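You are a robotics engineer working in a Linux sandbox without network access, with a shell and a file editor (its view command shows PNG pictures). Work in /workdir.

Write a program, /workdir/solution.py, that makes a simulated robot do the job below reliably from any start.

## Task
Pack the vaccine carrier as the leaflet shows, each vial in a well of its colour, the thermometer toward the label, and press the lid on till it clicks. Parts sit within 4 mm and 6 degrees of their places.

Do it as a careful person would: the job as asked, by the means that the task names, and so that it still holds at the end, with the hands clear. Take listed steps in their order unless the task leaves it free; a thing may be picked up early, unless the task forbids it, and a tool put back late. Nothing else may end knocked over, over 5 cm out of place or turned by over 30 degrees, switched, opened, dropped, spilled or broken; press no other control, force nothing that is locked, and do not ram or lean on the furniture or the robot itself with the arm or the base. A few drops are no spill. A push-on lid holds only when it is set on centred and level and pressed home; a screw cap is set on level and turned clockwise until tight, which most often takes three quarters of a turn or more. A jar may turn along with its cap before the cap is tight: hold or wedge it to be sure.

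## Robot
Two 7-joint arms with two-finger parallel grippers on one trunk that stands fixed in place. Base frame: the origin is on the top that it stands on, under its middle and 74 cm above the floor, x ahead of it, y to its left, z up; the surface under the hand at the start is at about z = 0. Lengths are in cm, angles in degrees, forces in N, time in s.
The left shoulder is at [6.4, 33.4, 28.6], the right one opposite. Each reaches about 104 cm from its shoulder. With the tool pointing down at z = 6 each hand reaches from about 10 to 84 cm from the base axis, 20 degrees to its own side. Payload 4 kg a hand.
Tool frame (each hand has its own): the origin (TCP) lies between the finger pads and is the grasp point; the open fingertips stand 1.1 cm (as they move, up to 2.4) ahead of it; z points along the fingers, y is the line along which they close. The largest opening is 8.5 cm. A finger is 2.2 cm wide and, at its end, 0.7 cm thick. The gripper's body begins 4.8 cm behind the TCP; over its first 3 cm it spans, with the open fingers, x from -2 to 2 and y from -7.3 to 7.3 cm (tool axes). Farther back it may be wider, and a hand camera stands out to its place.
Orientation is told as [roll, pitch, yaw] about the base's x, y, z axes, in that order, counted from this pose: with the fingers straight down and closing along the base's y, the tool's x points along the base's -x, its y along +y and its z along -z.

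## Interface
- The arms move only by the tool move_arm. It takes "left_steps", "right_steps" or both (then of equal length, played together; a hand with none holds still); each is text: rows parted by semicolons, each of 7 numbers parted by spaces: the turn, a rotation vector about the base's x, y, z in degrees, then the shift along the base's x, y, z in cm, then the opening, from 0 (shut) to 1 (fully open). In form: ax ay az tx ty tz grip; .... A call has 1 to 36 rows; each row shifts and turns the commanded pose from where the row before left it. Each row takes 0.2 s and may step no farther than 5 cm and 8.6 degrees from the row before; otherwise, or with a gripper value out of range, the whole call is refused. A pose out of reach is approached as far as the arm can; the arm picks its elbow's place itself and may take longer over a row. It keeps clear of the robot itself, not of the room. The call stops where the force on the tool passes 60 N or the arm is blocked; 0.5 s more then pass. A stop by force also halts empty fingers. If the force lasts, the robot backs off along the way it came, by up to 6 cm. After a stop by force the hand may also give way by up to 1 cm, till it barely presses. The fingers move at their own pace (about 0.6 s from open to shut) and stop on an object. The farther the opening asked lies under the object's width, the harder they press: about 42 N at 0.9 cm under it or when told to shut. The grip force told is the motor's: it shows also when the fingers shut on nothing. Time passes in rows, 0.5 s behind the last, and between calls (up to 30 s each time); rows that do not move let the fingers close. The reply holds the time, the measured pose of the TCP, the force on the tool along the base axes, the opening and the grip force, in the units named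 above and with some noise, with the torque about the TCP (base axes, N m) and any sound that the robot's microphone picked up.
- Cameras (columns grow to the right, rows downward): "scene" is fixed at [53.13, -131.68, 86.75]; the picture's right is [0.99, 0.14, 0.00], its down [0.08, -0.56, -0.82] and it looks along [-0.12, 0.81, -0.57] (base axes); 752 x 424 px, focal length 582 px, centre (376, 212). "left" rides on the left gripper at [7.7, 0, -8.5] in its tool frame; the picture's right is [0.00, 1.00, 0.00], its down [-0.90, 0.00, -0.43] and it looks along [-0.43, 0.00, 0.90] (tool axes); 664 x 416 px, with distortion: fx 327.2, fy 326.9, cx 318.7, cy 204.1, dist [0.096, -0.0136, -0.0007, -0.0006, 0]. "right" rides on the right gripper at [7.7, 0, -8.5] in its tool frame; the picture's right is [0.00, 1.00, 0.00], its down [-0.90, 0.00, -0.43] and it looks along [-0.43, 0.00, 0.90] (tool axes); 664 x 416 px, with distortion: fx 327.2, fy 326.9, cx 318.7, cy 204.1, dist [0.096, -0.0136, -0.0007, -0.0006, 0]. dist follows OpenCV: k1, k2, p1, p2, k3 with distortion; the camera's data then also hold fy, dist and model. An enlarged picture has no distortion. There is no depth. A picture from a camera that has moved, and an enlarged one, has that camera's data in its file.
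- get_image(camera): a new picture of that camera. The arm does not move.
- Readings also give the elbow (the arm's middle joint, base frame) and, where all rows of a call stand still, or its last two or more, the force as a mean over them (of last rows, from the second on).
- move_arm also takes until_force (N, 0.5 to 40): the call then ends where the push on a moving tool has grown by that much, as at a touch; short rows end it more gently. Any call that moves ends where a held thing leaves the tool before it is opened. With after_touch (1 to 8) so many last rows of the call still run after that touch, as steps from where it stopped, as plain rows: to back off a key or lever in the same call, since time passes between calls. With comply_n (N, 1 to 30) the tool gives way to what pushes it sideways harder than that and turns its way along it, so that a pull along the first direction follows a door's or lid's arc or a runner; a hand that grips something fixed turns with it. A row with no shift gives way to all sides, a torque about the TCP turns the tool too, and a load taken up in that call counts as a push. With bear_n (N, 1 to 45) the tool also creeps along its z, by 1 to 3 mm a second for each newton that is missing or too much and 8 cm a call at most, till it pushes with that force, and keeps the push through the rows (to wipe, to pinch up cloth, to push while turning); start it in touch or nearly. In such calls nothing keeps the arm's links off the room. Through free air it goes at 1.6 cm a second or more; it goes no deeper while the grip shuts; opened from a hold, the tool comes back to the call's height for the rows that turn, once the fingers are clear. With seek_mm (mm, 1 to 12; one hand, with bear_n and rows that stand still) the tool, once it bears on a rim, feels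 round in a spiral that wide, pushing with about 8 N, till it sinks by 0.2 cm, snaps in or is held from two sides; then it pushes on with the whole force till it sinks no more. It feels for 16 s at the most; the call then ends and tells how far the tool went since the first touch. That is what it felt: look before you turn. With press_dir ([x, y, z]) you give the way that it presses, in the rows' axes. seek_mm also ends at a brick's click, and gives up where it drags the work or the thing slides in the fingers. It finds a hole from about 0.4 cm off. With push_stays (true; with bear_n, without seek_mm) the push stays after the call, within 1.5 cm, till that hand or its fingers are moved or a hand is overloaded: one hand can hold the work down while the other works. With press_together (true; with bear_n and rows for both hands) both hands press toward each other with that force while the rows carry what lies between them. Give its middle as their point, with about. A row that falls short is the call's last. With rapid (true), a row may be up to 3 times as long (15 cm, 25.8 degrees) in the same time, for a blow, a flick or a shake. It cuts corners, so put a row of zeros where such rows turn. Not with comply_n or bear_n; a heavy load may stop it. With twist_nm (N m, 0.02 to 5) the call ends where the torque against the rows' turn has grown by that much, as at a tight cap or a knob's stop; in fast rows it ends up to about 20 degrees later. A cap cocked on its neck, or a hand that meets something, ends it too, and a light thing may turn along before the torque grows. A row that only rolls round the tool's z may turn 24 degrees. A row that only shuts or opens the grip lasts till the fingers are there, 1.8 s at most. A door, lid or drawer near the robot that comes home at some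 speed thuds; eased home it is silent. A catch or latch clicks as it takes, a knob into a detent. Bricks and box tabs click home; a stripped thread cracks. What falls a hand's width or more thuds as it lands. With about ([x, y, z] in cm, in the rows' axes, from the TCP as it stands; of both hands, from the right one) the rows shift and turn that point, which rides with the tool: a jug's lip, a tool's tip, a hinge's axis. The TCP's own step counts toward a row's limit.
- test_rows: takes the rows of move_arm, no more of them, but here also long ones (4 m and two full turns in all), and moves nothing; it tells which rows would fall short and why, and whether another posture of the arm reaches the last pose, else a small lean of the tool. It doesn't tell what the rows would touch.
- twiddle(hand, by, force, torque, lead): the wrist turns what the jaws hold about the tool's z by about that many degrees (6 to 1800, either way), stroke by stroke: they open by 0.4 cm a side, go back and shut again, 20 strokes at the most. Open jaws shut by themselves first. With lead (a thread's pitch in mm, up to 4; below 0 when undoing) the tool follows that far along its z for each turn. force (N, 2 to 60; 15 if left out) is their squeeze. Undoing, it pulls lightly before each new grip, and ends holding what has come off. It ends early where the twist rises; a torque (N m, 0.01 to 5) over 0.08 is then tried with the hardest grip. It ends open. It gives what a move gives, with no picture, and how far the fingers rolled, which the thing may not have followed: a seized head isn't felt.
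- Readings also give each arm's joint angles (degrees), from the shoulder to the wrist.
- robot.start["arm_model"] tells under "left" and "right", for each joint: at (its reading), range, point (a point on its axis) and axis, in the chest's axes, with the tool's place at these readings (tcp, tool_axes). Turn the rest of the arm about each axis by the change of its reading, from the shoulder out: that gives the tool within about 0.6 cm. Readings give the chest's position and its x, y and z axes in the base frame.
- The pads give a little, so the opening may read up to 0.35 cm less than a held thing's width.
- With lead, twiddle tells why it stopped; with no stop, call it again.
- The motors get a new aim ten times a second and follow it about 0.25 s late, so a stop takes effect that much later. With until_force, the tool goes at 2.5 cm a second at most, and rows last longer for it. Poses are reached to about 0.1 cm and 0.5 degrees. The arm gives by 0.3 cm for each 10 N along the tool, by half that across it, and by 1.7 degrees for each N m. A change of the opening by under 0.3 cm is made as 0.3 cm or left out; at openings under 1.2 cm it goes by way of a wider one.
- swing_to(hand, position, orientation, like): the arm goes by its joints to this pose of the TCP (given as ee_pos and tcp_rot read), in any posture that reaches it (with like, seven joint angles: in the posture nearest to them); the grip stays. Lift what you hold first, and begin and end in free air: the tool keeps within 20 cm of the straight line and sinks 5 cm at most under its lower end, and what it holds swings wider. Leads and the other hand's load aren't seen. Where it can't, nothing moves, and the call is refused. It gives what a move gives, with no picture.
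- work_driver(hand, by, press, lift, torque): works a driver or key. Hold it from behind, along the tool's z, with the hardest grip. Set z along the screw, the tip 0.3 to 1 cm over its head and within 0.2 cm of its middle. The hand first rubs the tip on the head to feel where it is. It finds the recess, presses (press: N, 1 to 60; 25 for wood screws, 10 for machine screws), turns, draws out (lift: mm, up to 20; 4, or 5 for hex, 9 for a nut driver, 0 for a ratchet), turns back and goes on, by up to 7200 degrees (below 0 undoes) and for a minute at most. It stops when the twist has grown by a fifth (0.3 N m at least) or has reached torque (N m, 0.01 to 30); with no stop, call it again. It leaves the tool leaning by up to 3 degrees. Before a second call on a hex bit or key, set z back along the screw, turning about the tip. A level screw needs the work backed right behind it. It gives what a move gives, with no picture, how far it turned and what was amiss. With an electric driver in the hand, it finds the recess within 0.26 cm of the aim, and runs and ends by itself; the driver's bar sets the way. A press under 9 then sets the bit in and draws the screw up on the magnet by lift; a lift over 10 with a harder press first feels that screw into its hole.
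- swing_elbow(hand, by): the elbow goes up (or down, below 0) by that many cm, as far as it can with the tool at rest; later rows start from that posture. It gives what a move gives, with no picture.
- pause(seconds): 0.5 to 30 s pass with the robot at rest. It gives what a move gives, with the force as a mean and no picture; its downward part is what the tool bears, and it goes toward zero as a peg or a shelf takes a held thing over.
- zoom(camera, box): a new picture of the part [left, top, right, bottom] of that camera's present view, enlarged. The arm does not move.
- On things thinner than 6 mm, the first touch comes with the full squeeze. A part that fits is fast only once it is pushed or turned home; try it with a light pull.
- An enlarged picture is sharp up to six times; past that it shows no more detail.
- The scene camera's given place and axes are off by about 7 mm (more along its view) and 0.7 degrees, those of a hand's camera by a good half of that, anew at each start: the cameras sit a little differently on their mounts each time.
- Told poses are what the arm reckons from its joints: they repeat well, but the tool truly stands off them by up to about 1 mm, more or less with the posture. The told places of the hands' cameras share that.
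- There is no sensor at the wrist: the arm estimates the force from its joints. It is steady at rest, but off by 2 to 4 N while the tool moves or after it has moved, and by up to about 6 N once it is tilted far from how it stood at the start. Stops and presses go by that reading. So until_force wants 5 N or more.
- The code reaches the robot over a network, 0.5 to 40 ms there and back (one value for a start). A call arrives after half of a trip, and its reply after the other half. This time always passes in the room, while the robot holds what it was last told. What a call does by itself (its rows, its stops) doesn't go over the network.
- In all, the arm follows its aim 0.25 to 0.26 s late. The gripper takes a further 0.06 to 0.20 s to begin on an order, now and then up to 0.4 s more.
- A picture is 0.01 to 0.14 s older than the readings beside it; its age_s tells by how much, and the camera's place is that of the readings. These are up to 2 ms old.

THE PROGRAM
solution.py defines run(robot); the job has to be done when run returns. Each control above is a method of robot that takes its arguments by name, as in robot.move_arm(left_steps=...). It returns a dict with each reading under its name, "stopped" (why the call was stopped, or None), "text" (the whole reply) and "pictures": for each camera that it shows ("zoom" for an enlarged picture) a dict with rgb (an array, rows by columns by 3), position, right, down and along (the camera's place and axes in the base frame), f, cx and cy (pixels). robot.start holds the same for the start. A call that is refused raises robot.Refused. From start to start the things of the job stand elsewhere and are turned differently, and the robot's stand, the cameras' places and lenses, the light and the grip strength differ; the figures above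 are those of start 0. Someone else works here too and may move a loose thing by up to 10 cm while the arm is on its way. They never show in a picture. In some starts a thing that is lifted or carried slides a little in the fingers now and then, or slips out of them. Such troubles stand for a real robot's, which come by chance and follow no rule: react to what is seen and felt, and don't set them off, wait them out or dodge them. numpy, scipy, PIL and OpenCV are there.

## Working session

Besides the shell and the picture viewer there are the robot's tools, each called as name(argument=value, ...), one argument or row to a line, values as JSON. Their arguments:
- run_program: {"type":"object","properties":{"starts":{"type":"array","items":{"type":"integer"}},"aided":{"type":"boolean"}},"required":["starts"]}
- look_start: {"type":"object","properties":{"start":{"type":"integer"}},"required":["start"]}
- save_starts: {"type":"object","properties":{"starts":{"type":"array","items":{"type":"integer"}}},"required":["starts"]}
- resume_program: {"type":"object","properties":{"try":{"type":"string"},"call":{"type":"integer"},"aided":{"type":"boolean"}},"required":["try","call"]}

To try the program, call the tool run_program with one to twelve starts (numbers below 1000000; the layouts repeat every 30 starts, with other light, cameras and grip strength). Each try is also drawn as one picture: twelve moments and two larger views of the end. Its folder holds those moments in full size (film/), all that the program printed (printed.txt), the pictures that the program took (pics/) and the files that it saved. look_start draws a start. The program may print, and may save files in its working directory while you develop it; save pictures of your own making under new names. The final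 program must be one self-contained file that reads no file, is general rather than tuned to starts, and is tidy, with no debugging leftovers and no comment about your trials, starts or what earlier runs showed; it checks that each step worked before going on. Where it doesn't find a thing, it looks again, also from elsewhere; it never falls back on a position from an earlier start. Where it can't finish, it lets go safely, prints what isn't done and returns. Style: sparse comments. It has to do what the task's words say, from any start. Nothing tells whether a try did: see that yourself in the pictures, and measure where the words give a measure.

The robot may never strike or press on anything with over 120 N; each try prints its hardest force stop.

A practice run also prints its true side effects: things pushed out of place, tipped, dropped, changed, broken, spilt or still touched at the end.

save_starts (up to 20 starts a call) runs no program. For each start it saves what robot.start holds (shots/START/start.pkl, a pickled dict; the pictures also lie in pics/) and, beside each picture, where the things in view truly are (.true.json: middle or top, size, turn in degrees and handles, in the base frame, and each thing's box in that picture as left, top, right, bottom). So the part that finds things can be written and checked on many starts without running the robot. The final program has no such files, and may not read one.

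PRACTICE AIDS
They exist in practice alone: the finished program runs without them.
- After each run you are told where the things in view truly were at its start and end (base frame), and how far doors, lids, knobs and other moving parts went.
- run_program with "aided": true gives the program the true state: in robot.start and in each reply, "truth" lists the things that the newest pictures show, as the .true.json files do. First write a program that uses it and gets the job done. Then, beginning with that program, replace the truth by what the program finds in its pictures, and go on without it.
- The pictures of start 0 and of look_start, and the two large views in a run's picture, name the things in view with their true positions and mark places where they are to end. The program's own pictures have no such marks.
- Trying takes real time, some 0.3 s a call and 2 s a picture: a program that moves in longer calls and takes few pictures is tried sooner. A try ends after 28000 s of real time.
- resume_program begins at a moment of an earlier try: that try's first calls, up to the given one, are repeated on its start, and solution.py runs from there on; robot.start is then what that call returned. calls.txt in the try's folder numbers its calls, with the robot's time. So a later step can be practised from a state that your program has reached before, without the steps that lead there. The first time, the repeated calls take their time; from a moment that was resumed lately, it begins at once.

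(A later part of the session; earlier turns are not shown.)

run_program(
  starts=[178,179,180,181,182,183,184,185,186,187,188,189],
)

```text
start 178: the program ran to its end; ended at 670 s after 387 calls; force stops 0; side effects: none; picture: runs/071_start178/film.png
truly, at the start (base frame, cm): ice pack middle [50.0, -24.6, 5.2], turned 47.0 degrees; ice pack middle [54.5, -28.7, 5.2], turned 47.0 degrees; ice pack middle [58.9, -32.7, 5.2], turned 47.0 degrees; ice pack middle [63.3, -36.8, 5.2], turned 47.0 degrees; vial insert middle [14.3, -7.0, 3.6], turned -74.0 degrees; vaccine vial middle [30.6, 0.6, 2.5], turned -104.0 degrees; vaccine vial middle [53.2, 0.1, 2.5], turned 69.0 degrees; diluent vial middle [47.4, -8.9, 2.5], turned 122.0 degrees; diluent vial middle [39.6, -5.8, 2.5], turned 20.0 degrees; thermometer middle [17.3, 8.5, 3.4], turned 32.0 degrees; foam pad middle [47.9, -43.3, 1.7], turned 70.0 degrees; carrier lid middle [41.7, 12.9, 4.6], turned -40.0 degrees; ice pack rack middle [56.7, -30.7, 1.3], turned -43.0 degrees; leaflet middle [73.7, -19.9, 13.3], turned -53.0 degrees; vaccine carrier middle [31.5, -18.0, 4.9], turned -45.0 degrees
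truly, at the end (base frame, cm): ice pack middle [36.3, -13.1, 6.8], turned 135.0 degrees; ice pack middle [36.3, -23.0, 6.8], turned -135.0 degrees; ice pack middle [26.7, -22.8, 6.8], turned 135.0 degrees; ice pack middle [26.7, -13.2, 6.8], turned -135.0 degrees; vaccine vial middle [27.7, -18.0, 4.9], turned -100.0 degrees; diluent vial middle [31.5, -21.8, 4.9], turned 93.0 degrees; diluent vial middle [35.3, -18.0, 4.9], turned 143.0 degrees; foam pad middle [31.5, -17.9, 11.4], turned -45.0 degrees; carrier lid middle [31.5, -18.0, 13.3], turned 135.0 degrees; vaccine carrier middle [31.5, -18.0, 4.9], turned -45.0 degrees; ice pack rack middle [56.7, -30.7, 1.3], turned -43.0 degrees
The carrier is packed and its lid has clicked shut.

start 179: the program ran to its end; ended at 758 s after 439 calls; force stops 0; side effects: none; picture: runs/071_start179/film.png
truly, at the start (base frame, cm): ice pack middle [53.9, -18.6, 5.2], turned 40.0 degrees; ice pack middle [53.7, -26.8, 5.1], turned -137.0 degrees; ice pack middle [63.8, -50.4, 4.8], turned 8.0 degrees; ice pack middle [65.5, -32.4, 5.2], turned 40.0 degrees; vial insert middle [15.3, -8.3, 3.6], turned -38.0 degrees; vaccine vial middle [29.4, 22.0, 2.5], turned -10.0 degrees; vaccine vial middle [11.6, 15.7, 2.5], turned 30.0 degrees; diluent vial middle [14.8, 7.0, 2.5], turned -71.0 degrees; diluent vial middle [55.1, 0.9, 2.5], turned -3.0 degrees; thermometer middle [31.0, 4.5, 3.4], turned 23.0 degrees; foam pad middle [49.3, -45.6, 1.7], turned 16.0 degrees; carrier lid middle [44.9, 12.4, 4.6], turned -45.0 degrees; ice pack rack middle [59.7, -25.5, 1.3], turned -50.0 degrees; vaccine carrier middle [35.0, -14.5, 4.9], turned -45.0 degrees; leaflet middle [77.1, -15.1, 13.3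], turned -51.0 degrees
truly, at the end (base frame, cm): ice pack middle [30.2, -9.6, 6.8], turned 45.0 degrees; ice pack middle [39.9, -9.7, 6.8], turned 135.0 degrees; ice pack middle [39.9, -19.3, 6.8], turned -135.0 degrees; diluent vial middle [38.8, -14.4, 4.9], turned 41.0 degrees; carrier lid middle [35.0, -14.5, 13.3], turned 135.0 degrees; vaccine carrier middle [35.0, -14.5, 4.9], turned -45.0 degrees; ice pack rack middle [59.7, -25.5, 1.3], turned -50.0 degrees
Setback: the vial insert is not where it was.
The carrier is packed and its lid has clicked shut.

start 180: the program ran to its end; ended at 699 s after 416 calls; force stops 0; side effects: none; picture: runs/071_start180/film.png
truly, at the start (base frame, cm): ice pack middle [48.8, -23.4, 5.2], turned 51.0 degrees; ice pack middle [53.4, -27.2, 5.2], turned 51.0 degrees; ice pack middle [58.0, -57.0, 4.8], turned -44.0 degrees; ice pack middle [46.7, -50.0, 4.8], turned -49.0 degrees; vial insert middle [13.1, -7.0, 3.6], turned -28.0 degrees; vaccine vial middle [9.1, 2.5, 2.5], turned 22.0 degrees; vaccine vial middle [16.9, 14.0, 2.5], turned 66.0 degrees; diluent vial middle [13.7, -27.5, 2.5], turned -5.0 degrees; diluent vial middle [22.4, 1.5, 2.5], turned 18.0 degrees; thermometer middle [10.7, 9.1, 3.4], turned -14.0 degrees; foam pad middle [24.0, -42.3, 1.7], turned -159.0 degrees; carrier lid middle [43.5, 7.6, 4.6], turned -142.0 degrees; ice pack rack middle [55.7, -29.1, 1.3], turned -39.0 degrees; vaccine carrier middle [31.5, -18.0, 4.9], turned -45.0 degrees; leaflet middle [73.3, -18.6, 13.3], turned -53.0 degrees
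truly, at the end (base frame, cm): ice pack middle [36.3, -13.1, 6.8], turned -45.0 degrees; ice pack middle [26.8, -13.2, 6.8], turned -135.0 degrees; ice pack middle [26.7, -22.9, 6.8], turned 135.0 degrees; ice pack middle [36.3, -22.9, 6.8], turned 45.0 degrees; carrier lid middle [31.5, -18.0, 13.3], turned -45.0 degrees; vaccine carrier middle [31.5, -18.0, 4.9], turned -45.0 degrees; ice pack rack middle [55.7, -29.1, 1.3], turned -39.0 degrees
The carrier is packed and its lid has clicked shut.

start 181: the program ran to its end; ended at 756 s after 421 calls; force stops 0; side effects: none; picture: runs/071_start181/film.png
truly, at the start (base frame, cm): ice pack middle [49.1, -25.0, 5.2], turned 53.0 degrees; ice pack middle [53.8, -28.7, 5.2], turned 53.0 degrees; ice pack middle [58.6, -32.3, 5.2], turned 53.0 degrees; ice pack middle [62.2, -51.4, 4.8], turned 76.0 degrees; vial insert middle [9.3, -13.3, 3.6], turned -48.0 degrees; vaccine vial middle [42.4, -8.2, 2.5], turned -18.0 degrees; vaccine vial middle [22.6, 10.0, 2.5], turned -154.0 degrees; diluent vial middle [19.4, -5.4, 2.5], turned -148.0 degrees; diluent vial middle [26.8, 6.0, 2.5], turned 72.0 degrees; thermometer middle [11.1, -0.9, 3.4], turned 9.0 degrees; foam pad middle [30.7, -45.7, 1.7], turned -23.0 degrees; carrier lid middle [38.0, 16.0, 4.6], turned 47.0 degrees; ice pack rack middle [56.2, -30.5, 1.3], turned -37.0 degrees; vaccine carrier middle [31.5, -18.0, 4.9], turned -45.0 degrees
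truly, at the end (base frame, cm): ice pack middle [36.2, -13.2, 6.8], turned -45.0 degrees; ice pack middle [26.7, -13.2, 6.8], turned -135.0 degrees; ice pack middle [26.7, -22.8, 6.8], turned 135.0 degrees; ice pack middle [36.3, -23.0, 6.8], turned 45.0 degrees; vaccine vial middle [27.8, -18.0, 4.9], turned -56.0 degrees; carrier lid middle [31.5, -18.0, 13.3], turned 135.0 degrees; vaccine carrier middle [31.5, -18.0, 4.9], turned -45.0 degrees; ice pack rack middle [56.2, -30.5, 1.3], turned -37.0 degrees
Setback: the ice pack slipped out of the fingers.
The carrier is packed and its lid has clicked shut.

start 182: the program ran to its end; ended at 662 s after 394 calls; force stops 0; side effects: none; picture: runs/071_start182/film.png
truly, at the start (base frame, cm): ice pack middle [61.6, -37.8, 5.2], turned 46.0 degrees; ice pack middle [54.4, -28.0, 5.2], turned 45.0 degrees; ice pack middle [58.7, -32.3, 5.2], turned 45.0 degrees; ice pack middle [31.9, -44.3, 4.8], turned -163.0 degrees; vial insert middle [13.9, -10.8, 3.6], turned -40.0 degrees; vaccine vial middle [24.2, 17.0, 2.5], turned -49.0 degrees; vaccine vial middle [20.3, 14.7, 2.5], turned -142.0 degrees; diluent vial middle [44.0, -8.2, 2.5], turned -158.0 degrees; diluent vial middle [20.7, -1.6, 2.5], turned -103.0 degrees; thermometer middle [11.4, 4.9, 3.4], turned -19.0 degrees; foam pad middle [42.0, -34.3, 1.7], turned -40.0 degrees; carrier lid middle [40.1, 10.4, 4.6], turned -58.0 degrees; ice pack rack middle [56.5, -30.2, 1.3], turned -45.0 degrees; vaccine carrier middle [31.5, -18.0, 4.9], turned -45.0 degrees; leaflet middle [73.2, -19.8, 13.3], turned -49.0 degrees
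truly, at the end (base frame, cm): ice pack middle [36.3, -22.8, 6.8], turned 45.0 degrees; ice pack middle [26.7, -13.1, 6.8], turned -135.0 degrees; ice pack middle [36.2, -13.2, 6.8], turned -45.0 degrees; diluent vial middle [35.4, -18.0, 4.9], turned -78.0 degrees; foam pad middle [31.4, -18.0, 11.4], turned -135.0 degrees; carrier lid middle [31.5, -18.0, 13.3], turned 135.0 degrees; vaccine carrier middle [31.5, -18.0, 4.9], turned -45.0 degrees; ice pack rack middle [56.5, -30.1, 1.3], turned -45.0 degrees
The carrier is packed and its lid has clicked shut.

start 183: the program ran to its end; ended at 731 s after 425 calls; force stops 0; side effects: none; picture: runs/071_start183/film.png
truly, at the start (base frame, cm): ice pack middle [67.8, -39.0, 4.8], turned -148.0 degrees; ice pack middle [53.1, -41.0, 4.8], turned -54.0 degrees; ice pack middle [57.8, -25.3, 5.2], turned 52.0 degrees; ice pack middle [62.5, -29.0, 5.2], turned 52.0 degrees; vial insert middle [14.5, 2.6, 3.6], turned -22.0 degrees; vaccine vial middle [9.8, 11.6, 2.5], turned 162.0 degrees; vaccine vial middle [4.2, 22.2, 2.5], turned -133.0 degrees; diluent vial middle [32.7, 23.7, 2.5], turned -35.0 degrees; diluent vial middle [25.5, 20.4, 2.5], turned 32.0 degrees; thermometer middle [19.7, 11.2, 3.4], turned 41.0 degrees; foam pad middle [23.8, -33.3, 1.7], turned 45.0 degrees; carrier lid middle [44.1, 13.3, 4.6], turned -53.0 degrees; ice pack rack middle [55.4, -23.4, 1.3], turned -38.0 degrees; leaflet middle [71.5, -11.8, 13.3], turned -50.0 degrees; vaccine carrier middle [31.5, -11.0, 4.9], turned -45.0 degrees
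truly, at the end (base frame, cm): ice pack middle [26.7, -6.1, 6.8], turned -135.0 degrees; ice pack middle [36.4, -6.1, 6.8], turned -45.0 degrees; ice pack middle [36.2, -15.9, 6.8], turned -135.0 degrees; ice pack middle [26.6, -15.7, 6.8], turned 135.0 degrees; foam pad middle [31.5, -10.9, 11.4], turned 45.0 degrees; carrier lid middle [31.5, -11.0, 13.3], turned 135.0 degrees; vaccine carrier middle [31.5, -11.0, 4.9], turned -45.0 degrees; ice pack rack middle [55.4, -23.4, 1.3], turned -38.0 degrees
Setback: the ice pack slipped out of the fingers.
The carrier is packed and its lid has clicked shut.

start 184: the program ran to its end; ended at 697 s after 415 calls; force stops 0; side effects: none; picture: runs/071_start184/film.png
truly, at the start (base frame, cm): ice pack middle [49.9, -23.5, 5.2], turned 43.0 degrees; ice pack middle [54.0, -27.9, 5.2], turned 43.0 degrees; ice pack middle [58.0, -32.3, 5.2], turned 43.0 degrees; ice pack middle [70.1, -45.5, 4.8], turned 61.0 degrees; vial insert middle [15.3, -6.1, 3.6], turned -18.0 degrees; vaccine vial middle [25.4, 4.0, 2.5], turned 175.0 degrees; vaccine vial middle [25.5, 17.5, 2.5], turned -64.0 degrees; diluent vial middle [17.5, 14.3, 2.5], turned -137.0 degrees; diluent vial middle [11.9, 15.9, 2.5], turned 50.0 degrees; thermometer middle [10.5, 5.3, 3.4], turned 34.0 degrees; foam pad middle [42.0, -38.0, 1.7], turned -140.0 degrees; carrier lid middle [43.4, 8.9, 4.6], turned -44.0 degrees; vaccine carrier middle [31.5, -18.0, 4.9], turned -45.0 degrees; ice pack rack middle [56.0, -30.1, 1.3], turned -47.0 degrees; leaflet middle [73.5, -20.4, 13.3], turned -49.0 degrees
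truly, at the end (base frame, cm): ice pack middle [36.2, -13.2, 6.8], turned 135.0 degrees; ice pack middle [26.7, -13.2, 6.8], turned -135.0 degrees; ice pack middle [26.7, -22.8, 6.8], turned 135.0 degrees; ice pack middle [36.4, -22.9, 6.8], turned 45.0 degrees; foam pad middle [31.3, -17.9, 11.4], turned 135.0 degrees; carrier lid middle [31.5, -18.0, 13.3], turned 135.0 degrees; vaccine carrier middle [31.5, -18.0, 4.9], turned -45.0 degrees; ice pack rack middle [56.0, -30.1, 1.3], turned -48.0 degrees
The carrier is packed and its lid has clicked shut.

start 185: the program ran to its end; ended at 695 s after 406 calls; force stops 0; side effects: none; picture: runs/071_start185/film.png
truly, at the start (base frame, cm): ice pack middle [50.2, -16.2, 5.2], turned 47.0 degrees; ice pack middle [47.5, 2.0, 4.8], turned 58.0 degrees; ice pack middle [59.0, -24.4, 5.2], turned 47.0 degrees; ice pack middle [61.7, -42.8, 4.8], turned -7.0 degrees; vial insert middle [20.1, 2.9, 3.6], turned -38.0 degrees; vaccine vial middle [8.6, 10.8, 2.5], turned 79.0 degrees; vaccine vial middle [26.4, -26.0, 2.5], turned 136.0 degrees; diluent vial middle [24.7, 12.0, 2.5], turned -164.0 degrees; diluent vial middle [38.3, 2.2, 2.5], turned 162.0 degrees; thermometer middle [11.9, 6.9, 3.4], turned 9.0 degrees; foam pad middle [47.3, -32.6, 1.7], turned -160.0 degrees; carrier lid middle [41.9, 20.0, 4.6], turned -55.0 degrees; vaccine carrier middle [31.5, -11.0, 4.9], turned -45.0 degrees; ice pack rack middle [56.8, -22.4, 1.3], turned -43.0 degrees; leaflet middle [73.6, -11.6, 13.3], turned -51.0 degrees
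truly, at the end (base frame, cm): ice pack middle [36.3, -15.7, 6.8], turned 45.0 degrees; ice pack middle [36.4, -6.1, 6.8], turned 135.0 degrees; ice pack middle [26.6, -6.1, 6.8], turned -135.0 degrees; ice pack middle [26.7, -15.8, 6.8], turned 135.0 degrees; vial insert middle [31.4, -10.8, 5.6], turned -45.0 degrees; vaccine vial middle [31.4, -7.0, 4.9], turned 19.0 degrees; vaccine vial middle [27.6, -10.9, 4.9], turned -79.0 degrees; diluent vial middle [31.4, -14.6, 4.9], turned -74.0 degrees; diluent vial middle [35.2, -10.8, 4.9], turned -78.0 degrees; thermometer middle [29.3, -13.0, 5.8], turned 45.0 degrees; foam pad middle [31.5, -10.9, 11.4], turned 45.0 degrees; carrier lid middle [31.5, -11.0, 13.3], turned 135.0 degrees; vaccine carrier middle [31.5, -11.0, 4.9], turned -45.0 degrees; ice pack rack middle [56.8, -22.4, 1.3], turned -43.0 degrees
The carrier is packed and its lid has clicked shut.

start 186: the program ran to its end; ended at 717 s after 421 calls; force stops 0; side effects: none; picture: runs/071_start186/film.png
truly, at the start (base frame, cm): ice pack middle [48.5, -17.6, 5.2], turned 45.0 degrees; ice pack middle [65.2, -45.9, 4.8], turned -20.0 degrees; ice pack middle [56.9, -26.1, 5.2], turned 45.0 degrees; ice pack middle [48.5, -42.3, 4.8], turned -87.0 degrees; vial insert middle [11.6, -17.1, 3.6], turned 118.0 degrees; vaccine vial middle [34.4, 27.7, 2.5], turned 92.0 degrees; vaccine vial middle [23.1, 6.9, 2.5], turned -25.0 degrees; diluent vial middle [17.9, 8.5, 2.5], turned 78.0 degrees; diluent vial middle [25.5, 11.6, 2.5], turned -60.0 degrees; thermometer middle [15.2, 17.6, 3.4], turned 20.0 degrees; foam pad middle [26.8, -31.3, 1.7], turned -129.0 degrees; carrier lid middle [44.3, 14.9, 4.6], turned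 -50.0 degrees; ice pack rack middle [54.8, -23.9, 1.3], turned -45.0 degrees; vaccine carrier middle [31.5, -11.0, 4.9], turned -45.0 degrees; leaflet middle [71.6, -10.5, 13.3], turned -49.0 degrees
truly, at the end (base frame, cm): ice pack middle [26.6, -6.2, 6.8], turned 45.0 degrees; ice pack middle [26.7, -15.8, 6.8], turned 135.0 degrees; ice pack middle [36.3, -6.1, 6.8], turned -45.0 degrees; ice pack middle [36.4, -15.8, 6.8], turned -135.0 degrees; vial insert middle [31.4, -11.1, 5.6], turned -45.0 degrees; diluent vial middle [35.2, -11.1, 4.9], turned -87.0 degrees; foam pad middle [31.3, -11.0, 11.4], turned 135.0 degrees; carrier lid middle [31.5, -11.0, 13.3], turned 135.0 degrees; vaccine carrier middle [31.5, -11.0, 4.9], turned -45.0 degrees; ice pack rack middle [54.8, -23.9, 1.3], turned -45.0 degrees
The carrier is packed and its lid has clicked shut.

start 187: the program ran to its end; ended at 715 s after 425 calls; force stops 0; side effects: none; picture: runs/071_start187/film.png
truly, at the start (base frame, cm): ice pack middle [50.1, -22.8, 5.2], turned 42.0 degrees; ice pack middle [67.8, -44.9, 4.8], turned -60.0 degrees; ice pack middle [58.1, -31.7, 5.2], turned 42.0 degrees; ice pack middle [60.1, -49.3, 4.8], turned 155.0 degrees; vial insert middle [13.0, -4.2, 3.6], turned 123.0 degrees; vaccine vial middle [24.7, 14.8, 2.5], turned 180.0 degrees; vaccine vial middle [53.2, -3.3, 2.5], turned -169.0 degrees; diluent vial middle [13.5, -29.4, 2.5], turned -42.0 degrees; diluent vial middle [33.5, 22.0, 2.5], turned -4.0 degrees; thermometer middle [17.4, 12.9, 3.4], turned -4.0 degrees; foam pad middle [41.5, -40.4, 1.7], turned 85.0 degrees; carrier lid middle [42.7, 9.2, 4.6], turned -43.0 degrees; ice pack rack middle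 [56.1, -29.5, 1.3], turned -48.0 degrees; vaccine carrier middle [31.5, -18.0, 4.9], turned -45.0 degrees; leaflet middle [73.6, -18.6, 13.3], turned -51.0 degrees
truly, at the end (base frame, cm): ice pack middle [36.3, -13.1, 6.8], turned 135.0 degrees; ice pack middle [36.4, -22.9, 6.8], turned -135.0 degrees; ice pack middle [26.7, -13.2, 6.8], turned -135.0 degrees; ice pack middle [26.7, -22.9, 6.8], turned -45.0 degrees; vaccine vial middle [27.7, -17.9, 4.9], turned 56.0 degrees; diluent vial middle [31.6, -21.6, 4.9], turned -94.0 degrees; foam pad middle [31.5, -17.9, 11.4], turned -45.0 degrees; carrier lid middle [31.5, -18.0, 13.3], turned 135.0 degrees; vaccine carrier middle [31.5, -18.0, 4.9], turned -45.0 degrees; ice pack rack middle [56.1, -29.5, 1.3], turned -48.0 degrees
The carrier is packed and its lid has clicked shut.

start 188: the program ran to its end; ended at 1108 s after 553 calls; force stops 0; side effects: none; picture: runs/071_start188/film.png
truly, at the start (base frame, cm): ice pack middle [54.9, -0.3, 4.8], turned 66.0 degrees; ice pack middle [54.1, -26.5, 5.2], turned 48.0 degrees; ice pack middle [51.2, -46.8, 4.8], turned 119.0 degrees; ice pack middle [69.4, -48.9, 4.8], turned -7.0 degrees; vial insert middle [12.5, -7.7, 3.6], turned -31.0 degrees; vaccine vial middle [48.9, -8.5, 2.5], turned -157.0 degrees; vaccine vial middle [10.4, 9.4, 2.5], turned -164.0 degrees; diluent vial middle [51.5, 6.4, 2.5], turned 45.0 degrees; diluent vial middle [40.7, -3.8, 2.5], turned 68.0 degrees; thermometer middle [19.6, 6.8, 3.4], turned -10.0 degrees; foam pad middle [34.1, -44.2, 1.7], turned -62.0 degrees; carrier lid middle [38.1, 17.6, 4.6], turned 134.0 degrees; vaccine carrier middle [31.5, -18.0, 4.9], turned -45.0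 degrees; ice pack rack middle [56.3, -28.5, 1.3], turned -42.0 degrees; leaflet middle [74.1, -19.3, 13.3], turned -52.0 degrees
truly, at the end (base frame, cm): ice pack middle [36.3, -22.8, 6.8], turned 45.0 degrees; ice pack middle [36.3, -13.1, 6.8], turned -45.0 degrees; ice pack middle [26.7, -13.1, 6.8], turned 45.0 degrees; ice pack middle [26.6, -22.7, 6.8], turned 135.0 degrees; vaccine vial middle [27.7, -18.0, 4.9], turned 57.0 degrees; diluent vial middle [31.6, -21.7, 4.9], turned -134.0 degrees; diluent vial middle [35.4, -18.0, 4.9], turned 146.0 degrees; foam pad middle [31.4, -17.9, 11.4], turned -135.0 degrees; carrier lid middle [31.5, -18.0, 13.3], turned -45.0 degrees; vaccine carrier middle [31.5, -18.0, 4.9], turned -45.0 degrees; ice pack rack middle [56.3, -28.5, 1.3], turned -42.0 degrees
Setback: the ice pack slipped out of the fingers.
Setback: an ice pack lay on its side.
Setback: an ice pack lay on its side.
Setback: an ice pack lay on its side.
Setback: an ice pack lay on its side.
The carrier is packed and its lid has clicked shut.

start 189: the program ran to its end; ended at 717 s after 412 calls; force stops 0; side effects: none; picture: runs/071_start189/film.png
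truly, at the start (base frame, cm): ice pack middle [50.5, -1.3, 4.8], turned 174.0 degrees; ice pack middle [44.0, -50.4, 4.8], turned 89.0 degrees; ice pack middle [58.7, -31.6, 5.2], turned 46.0 degrees; ice pack middle [65.3, -48.5, 4.8], turned -149.0 degrees; vial insert middle [11.7, -6.2, 3.6], turned -45.0 degrees; vaccine vial middle [46.9, -8.3, 2.5], turned -54.0 degrees; vaccine vial middle [24.2, 4.7, 2.5], turned -88.0 degrees; diluent vial middle [11.9, 16.5, 2.5], turned -103.0 degrees; diluent vial middle [22.8, -30.4, 2.5], turned -30.0 degrees; foam pad middle [38.0, -37.7, 1.7], turned 128.0 degrees; carrier lid middle [37.2, 14.7, 4.6], turned 143.0 degrees; leaflet middle [73.7, -19.8, 13.3], turned -51.0 degrees; vaccine carrier middle [31.5, -18.0, 4.9], turned -45.0 degrees; ice pack rack middle [56.6, -29.5, 1.3], turned -44.0 degrees
truly, at the end (base frame, cm): ice pack middle [26.6, -22.9, 6.8], turned -45.0 degrees; ice pack middle [36.3, -13.1, 6.8], turned 135.0 degrees; ice pack middle [36.3, -22.8, 6.8], turned -135.0 degrees; ice pack middle [26.7, -13.2, 6.8], turned -135.0 degrees; vial insert middle [31.6, -18.0, 5.6], turned -45.0 degrees; vaccine vial middle [27.8, -18.0, 4.9], turned -160.0 degrees; vaccine vial middle [31.6, -14.2, 4.9], turned 2.0 degrees; diluent vial middle [31.6, -21.8, 4.9], turned -13.0 degrees; diluent vial middle [35.4, -18.0, 4.9], turned 101.0 degrees; foam pad middle [31.5, -18.0, 11.4], turned 45.0 degrees; carrier lid middle [31.5, -18.0, 13.3], turned -45.0 degrees; vaccine carrier middle [31.5, -18.0, 4.9], turned -45.0 degrees; ice pack rack middle [56.6, -29.5, 1.3], turned -44.0 degrees
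The carrier is packed and its lid has clicked shut.
```

```bash
cd /workdir/dev; python3 ver.py 071; cp /tmp/v.png /tmp/v071.png
```

```text
(no output)
```

View /tmp/v071.png

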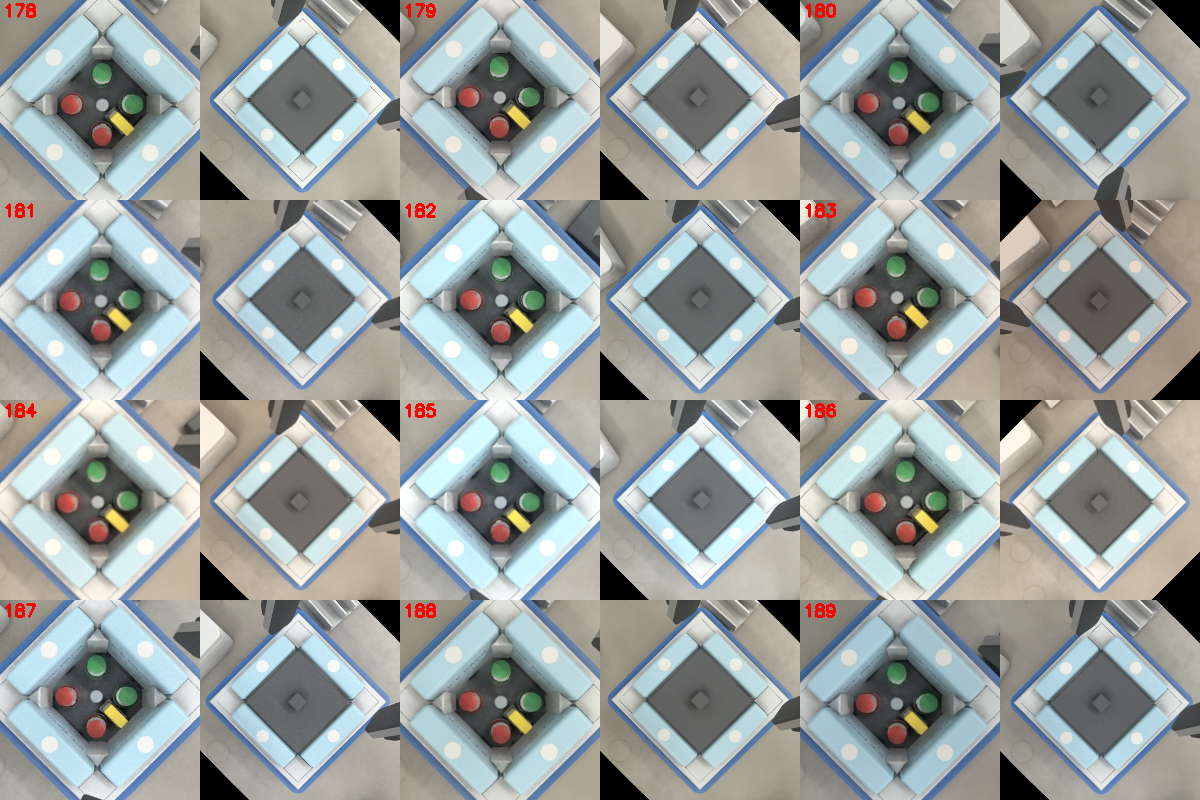

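View /workdir/runs/071_start188/film.png

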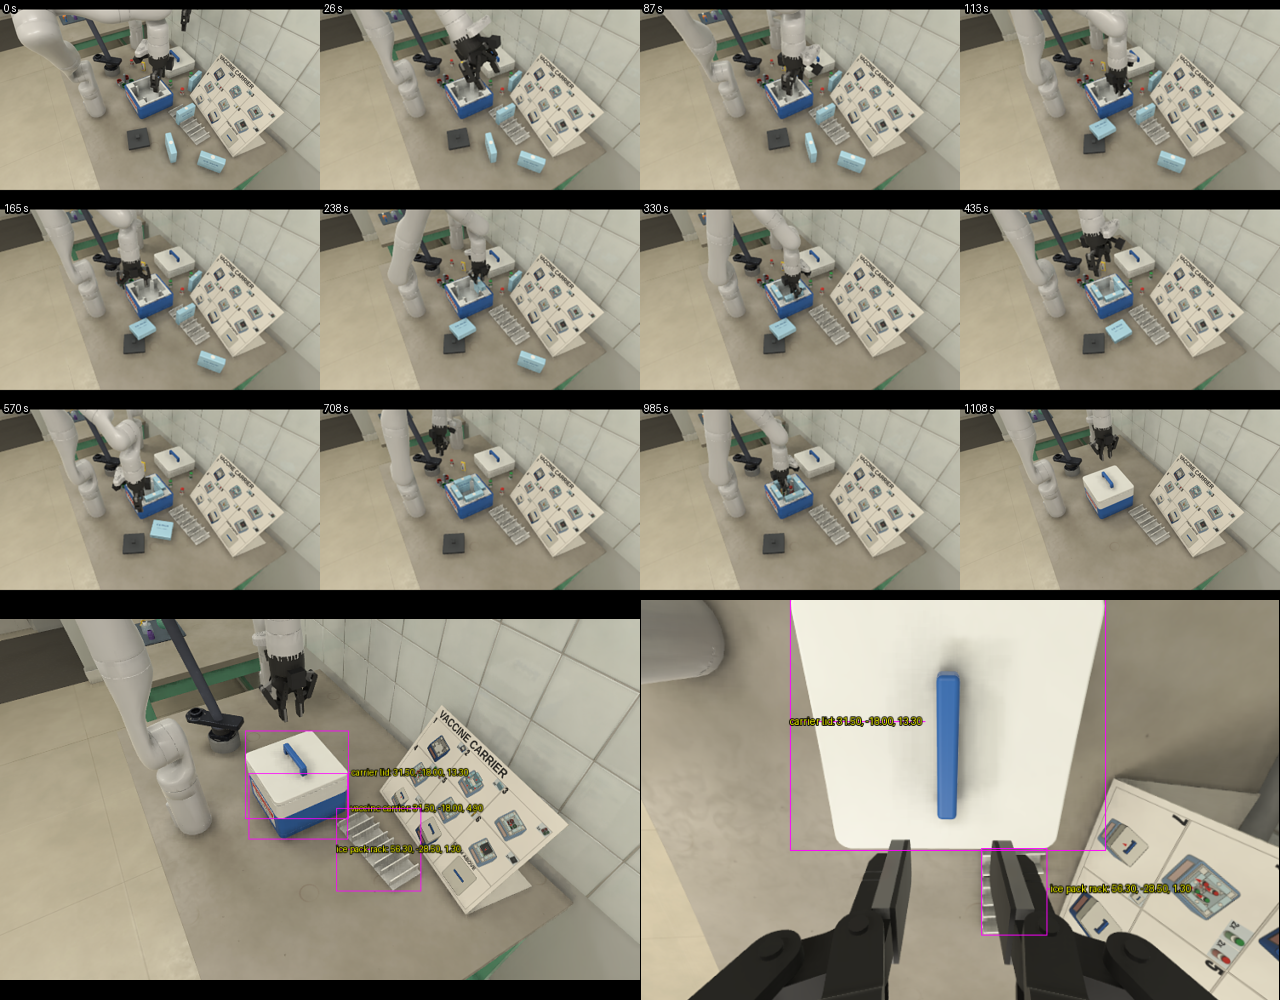

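```bash
cd /workdir; cmp solution.py dev/final_071.py && echo same; python3 -m py_compile solution.py && echo compiles; grep -n -E "^(import|from) " solution.py; grep -n "#" solution.py | cut -c1-150; grep -n "print(" solution.py; grep -h -i "click" runs/071_start*/printed.txt | sort | uniq -c
```

```text
same
compiles
3:import heapq
4:import itertools
5:from contextlib import suppress
6:from dataclasses import dataclass, replace
7:from functools import lru_cache, partial
9:import cv2
10:import numpy as np
11:from scipy.ndimage import distance_transform_edt, gaussian_filter1d
12:from scipy.spatial import ConvexHull
13:from scipy.spatial.transform import Rotation
20:# ---------------------------------------------------------------- poses
98:# ---------------------------------------------------------------- solids
182:# ---------------------------------------------------------------- the robot
383:# ---------------------------------------------------------------- seeing
529:                # Where the side below a dark face shows, the two cannot be told apart.
532:                # In glare its pale colour may be lost, which tells nothing either way.
693:# ---------------------------------------------------------------- the things
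729:    aside: float = 0.0      # from the thing's middle, along its length
730:    short: float = 0.0      # how far above the seat the ice packs stop a hand with this grip
731:    width: float = None     # given for a grip across the thing's length, not its thickness
732:    makeshift: bool = False # can move a lying thing, but not stand it up
740:    period: int = 180       # the turn after which it looks the same
741:    width: float = 0.0      # across the part that is gripped
742:    facing: int = 180       # the step between the ways that the hand can face it
743:    grips: list = ()        # best first
744:    mishaps: list = ()      # how it may have landed: turn about its x and height of its middle
745:    marks: list = ()        # patches that have (1) or lack (-1) a paint when it is the right way up
747:    choosy: float = 0.2     # the merit lost with each grip further down the list
802:# The leaflet's steps. The carrier's label and the insert's pocket both face their own -y.
815:    telling: list = None    # the shapes to go by, if not all of them
840:# ---------------------------------------------------------------- the table
864:    # Only ice packs may stand a little higher, in their rack.
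958:    # The end nearer to the robot is the one that is seen well.
1012:            # Between the packs the foam's edges are lost in shade, but its tab is not.
1069:# ---------------------------------------------------------------- planning
1073:SNUG = -0.25                # the hand's model is a little larger than the hand
1223:# ---------------------------------------------------------------- a toppled ice pack
1224:# It is too wide for the fingers, so it is dragged to a free place and tipped up onto its foot.
1338:# ---------------------------------------------------------------- the job
1356:    # ------------------------------------------------------------ getting about
1434:    # ------------------------------------------------------------ looking
1495:            # A pad that has tipped off its posts shows only from the side.
1532:            # Glare fills the outline, so the pack is there, but its edges cannot be measured.
1543:    # ------------------------------------------------------------ taking
1549:        # The robot keeps the hand off its own body; a little is held in reserve against that limit.
1580:        # A fingertip on the pad would push it off the carrier's posts.
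1604:        # Held by its handle, the lid shows no edge that tells its place along the handle.
1612:    # ------------------------------------------------------------ putting
1658:        # The dark foam's edges show only where they stand out against the ice packs.
1684:            # Fingers that are only loosened keep the pad centred as it springs back.
1724:    # ------------------------------------------------------------ a toppled ice pack
1781:    # ------------------------------------------------------------ the whole
1801:            # Without a setback, the last survey dates from when the rack was still hidden by packs.
1825:                    print(f'Setback: {setback}.')
1838:        print('The carrier is packed and its lid has clicked shut.')
1840:        print('Giving up. Not packed:', ', '.join(seat.kind.name for seats in job.open_seats for seat in seats))
     12 The carrier is packed and its lid has clicked shut.
```

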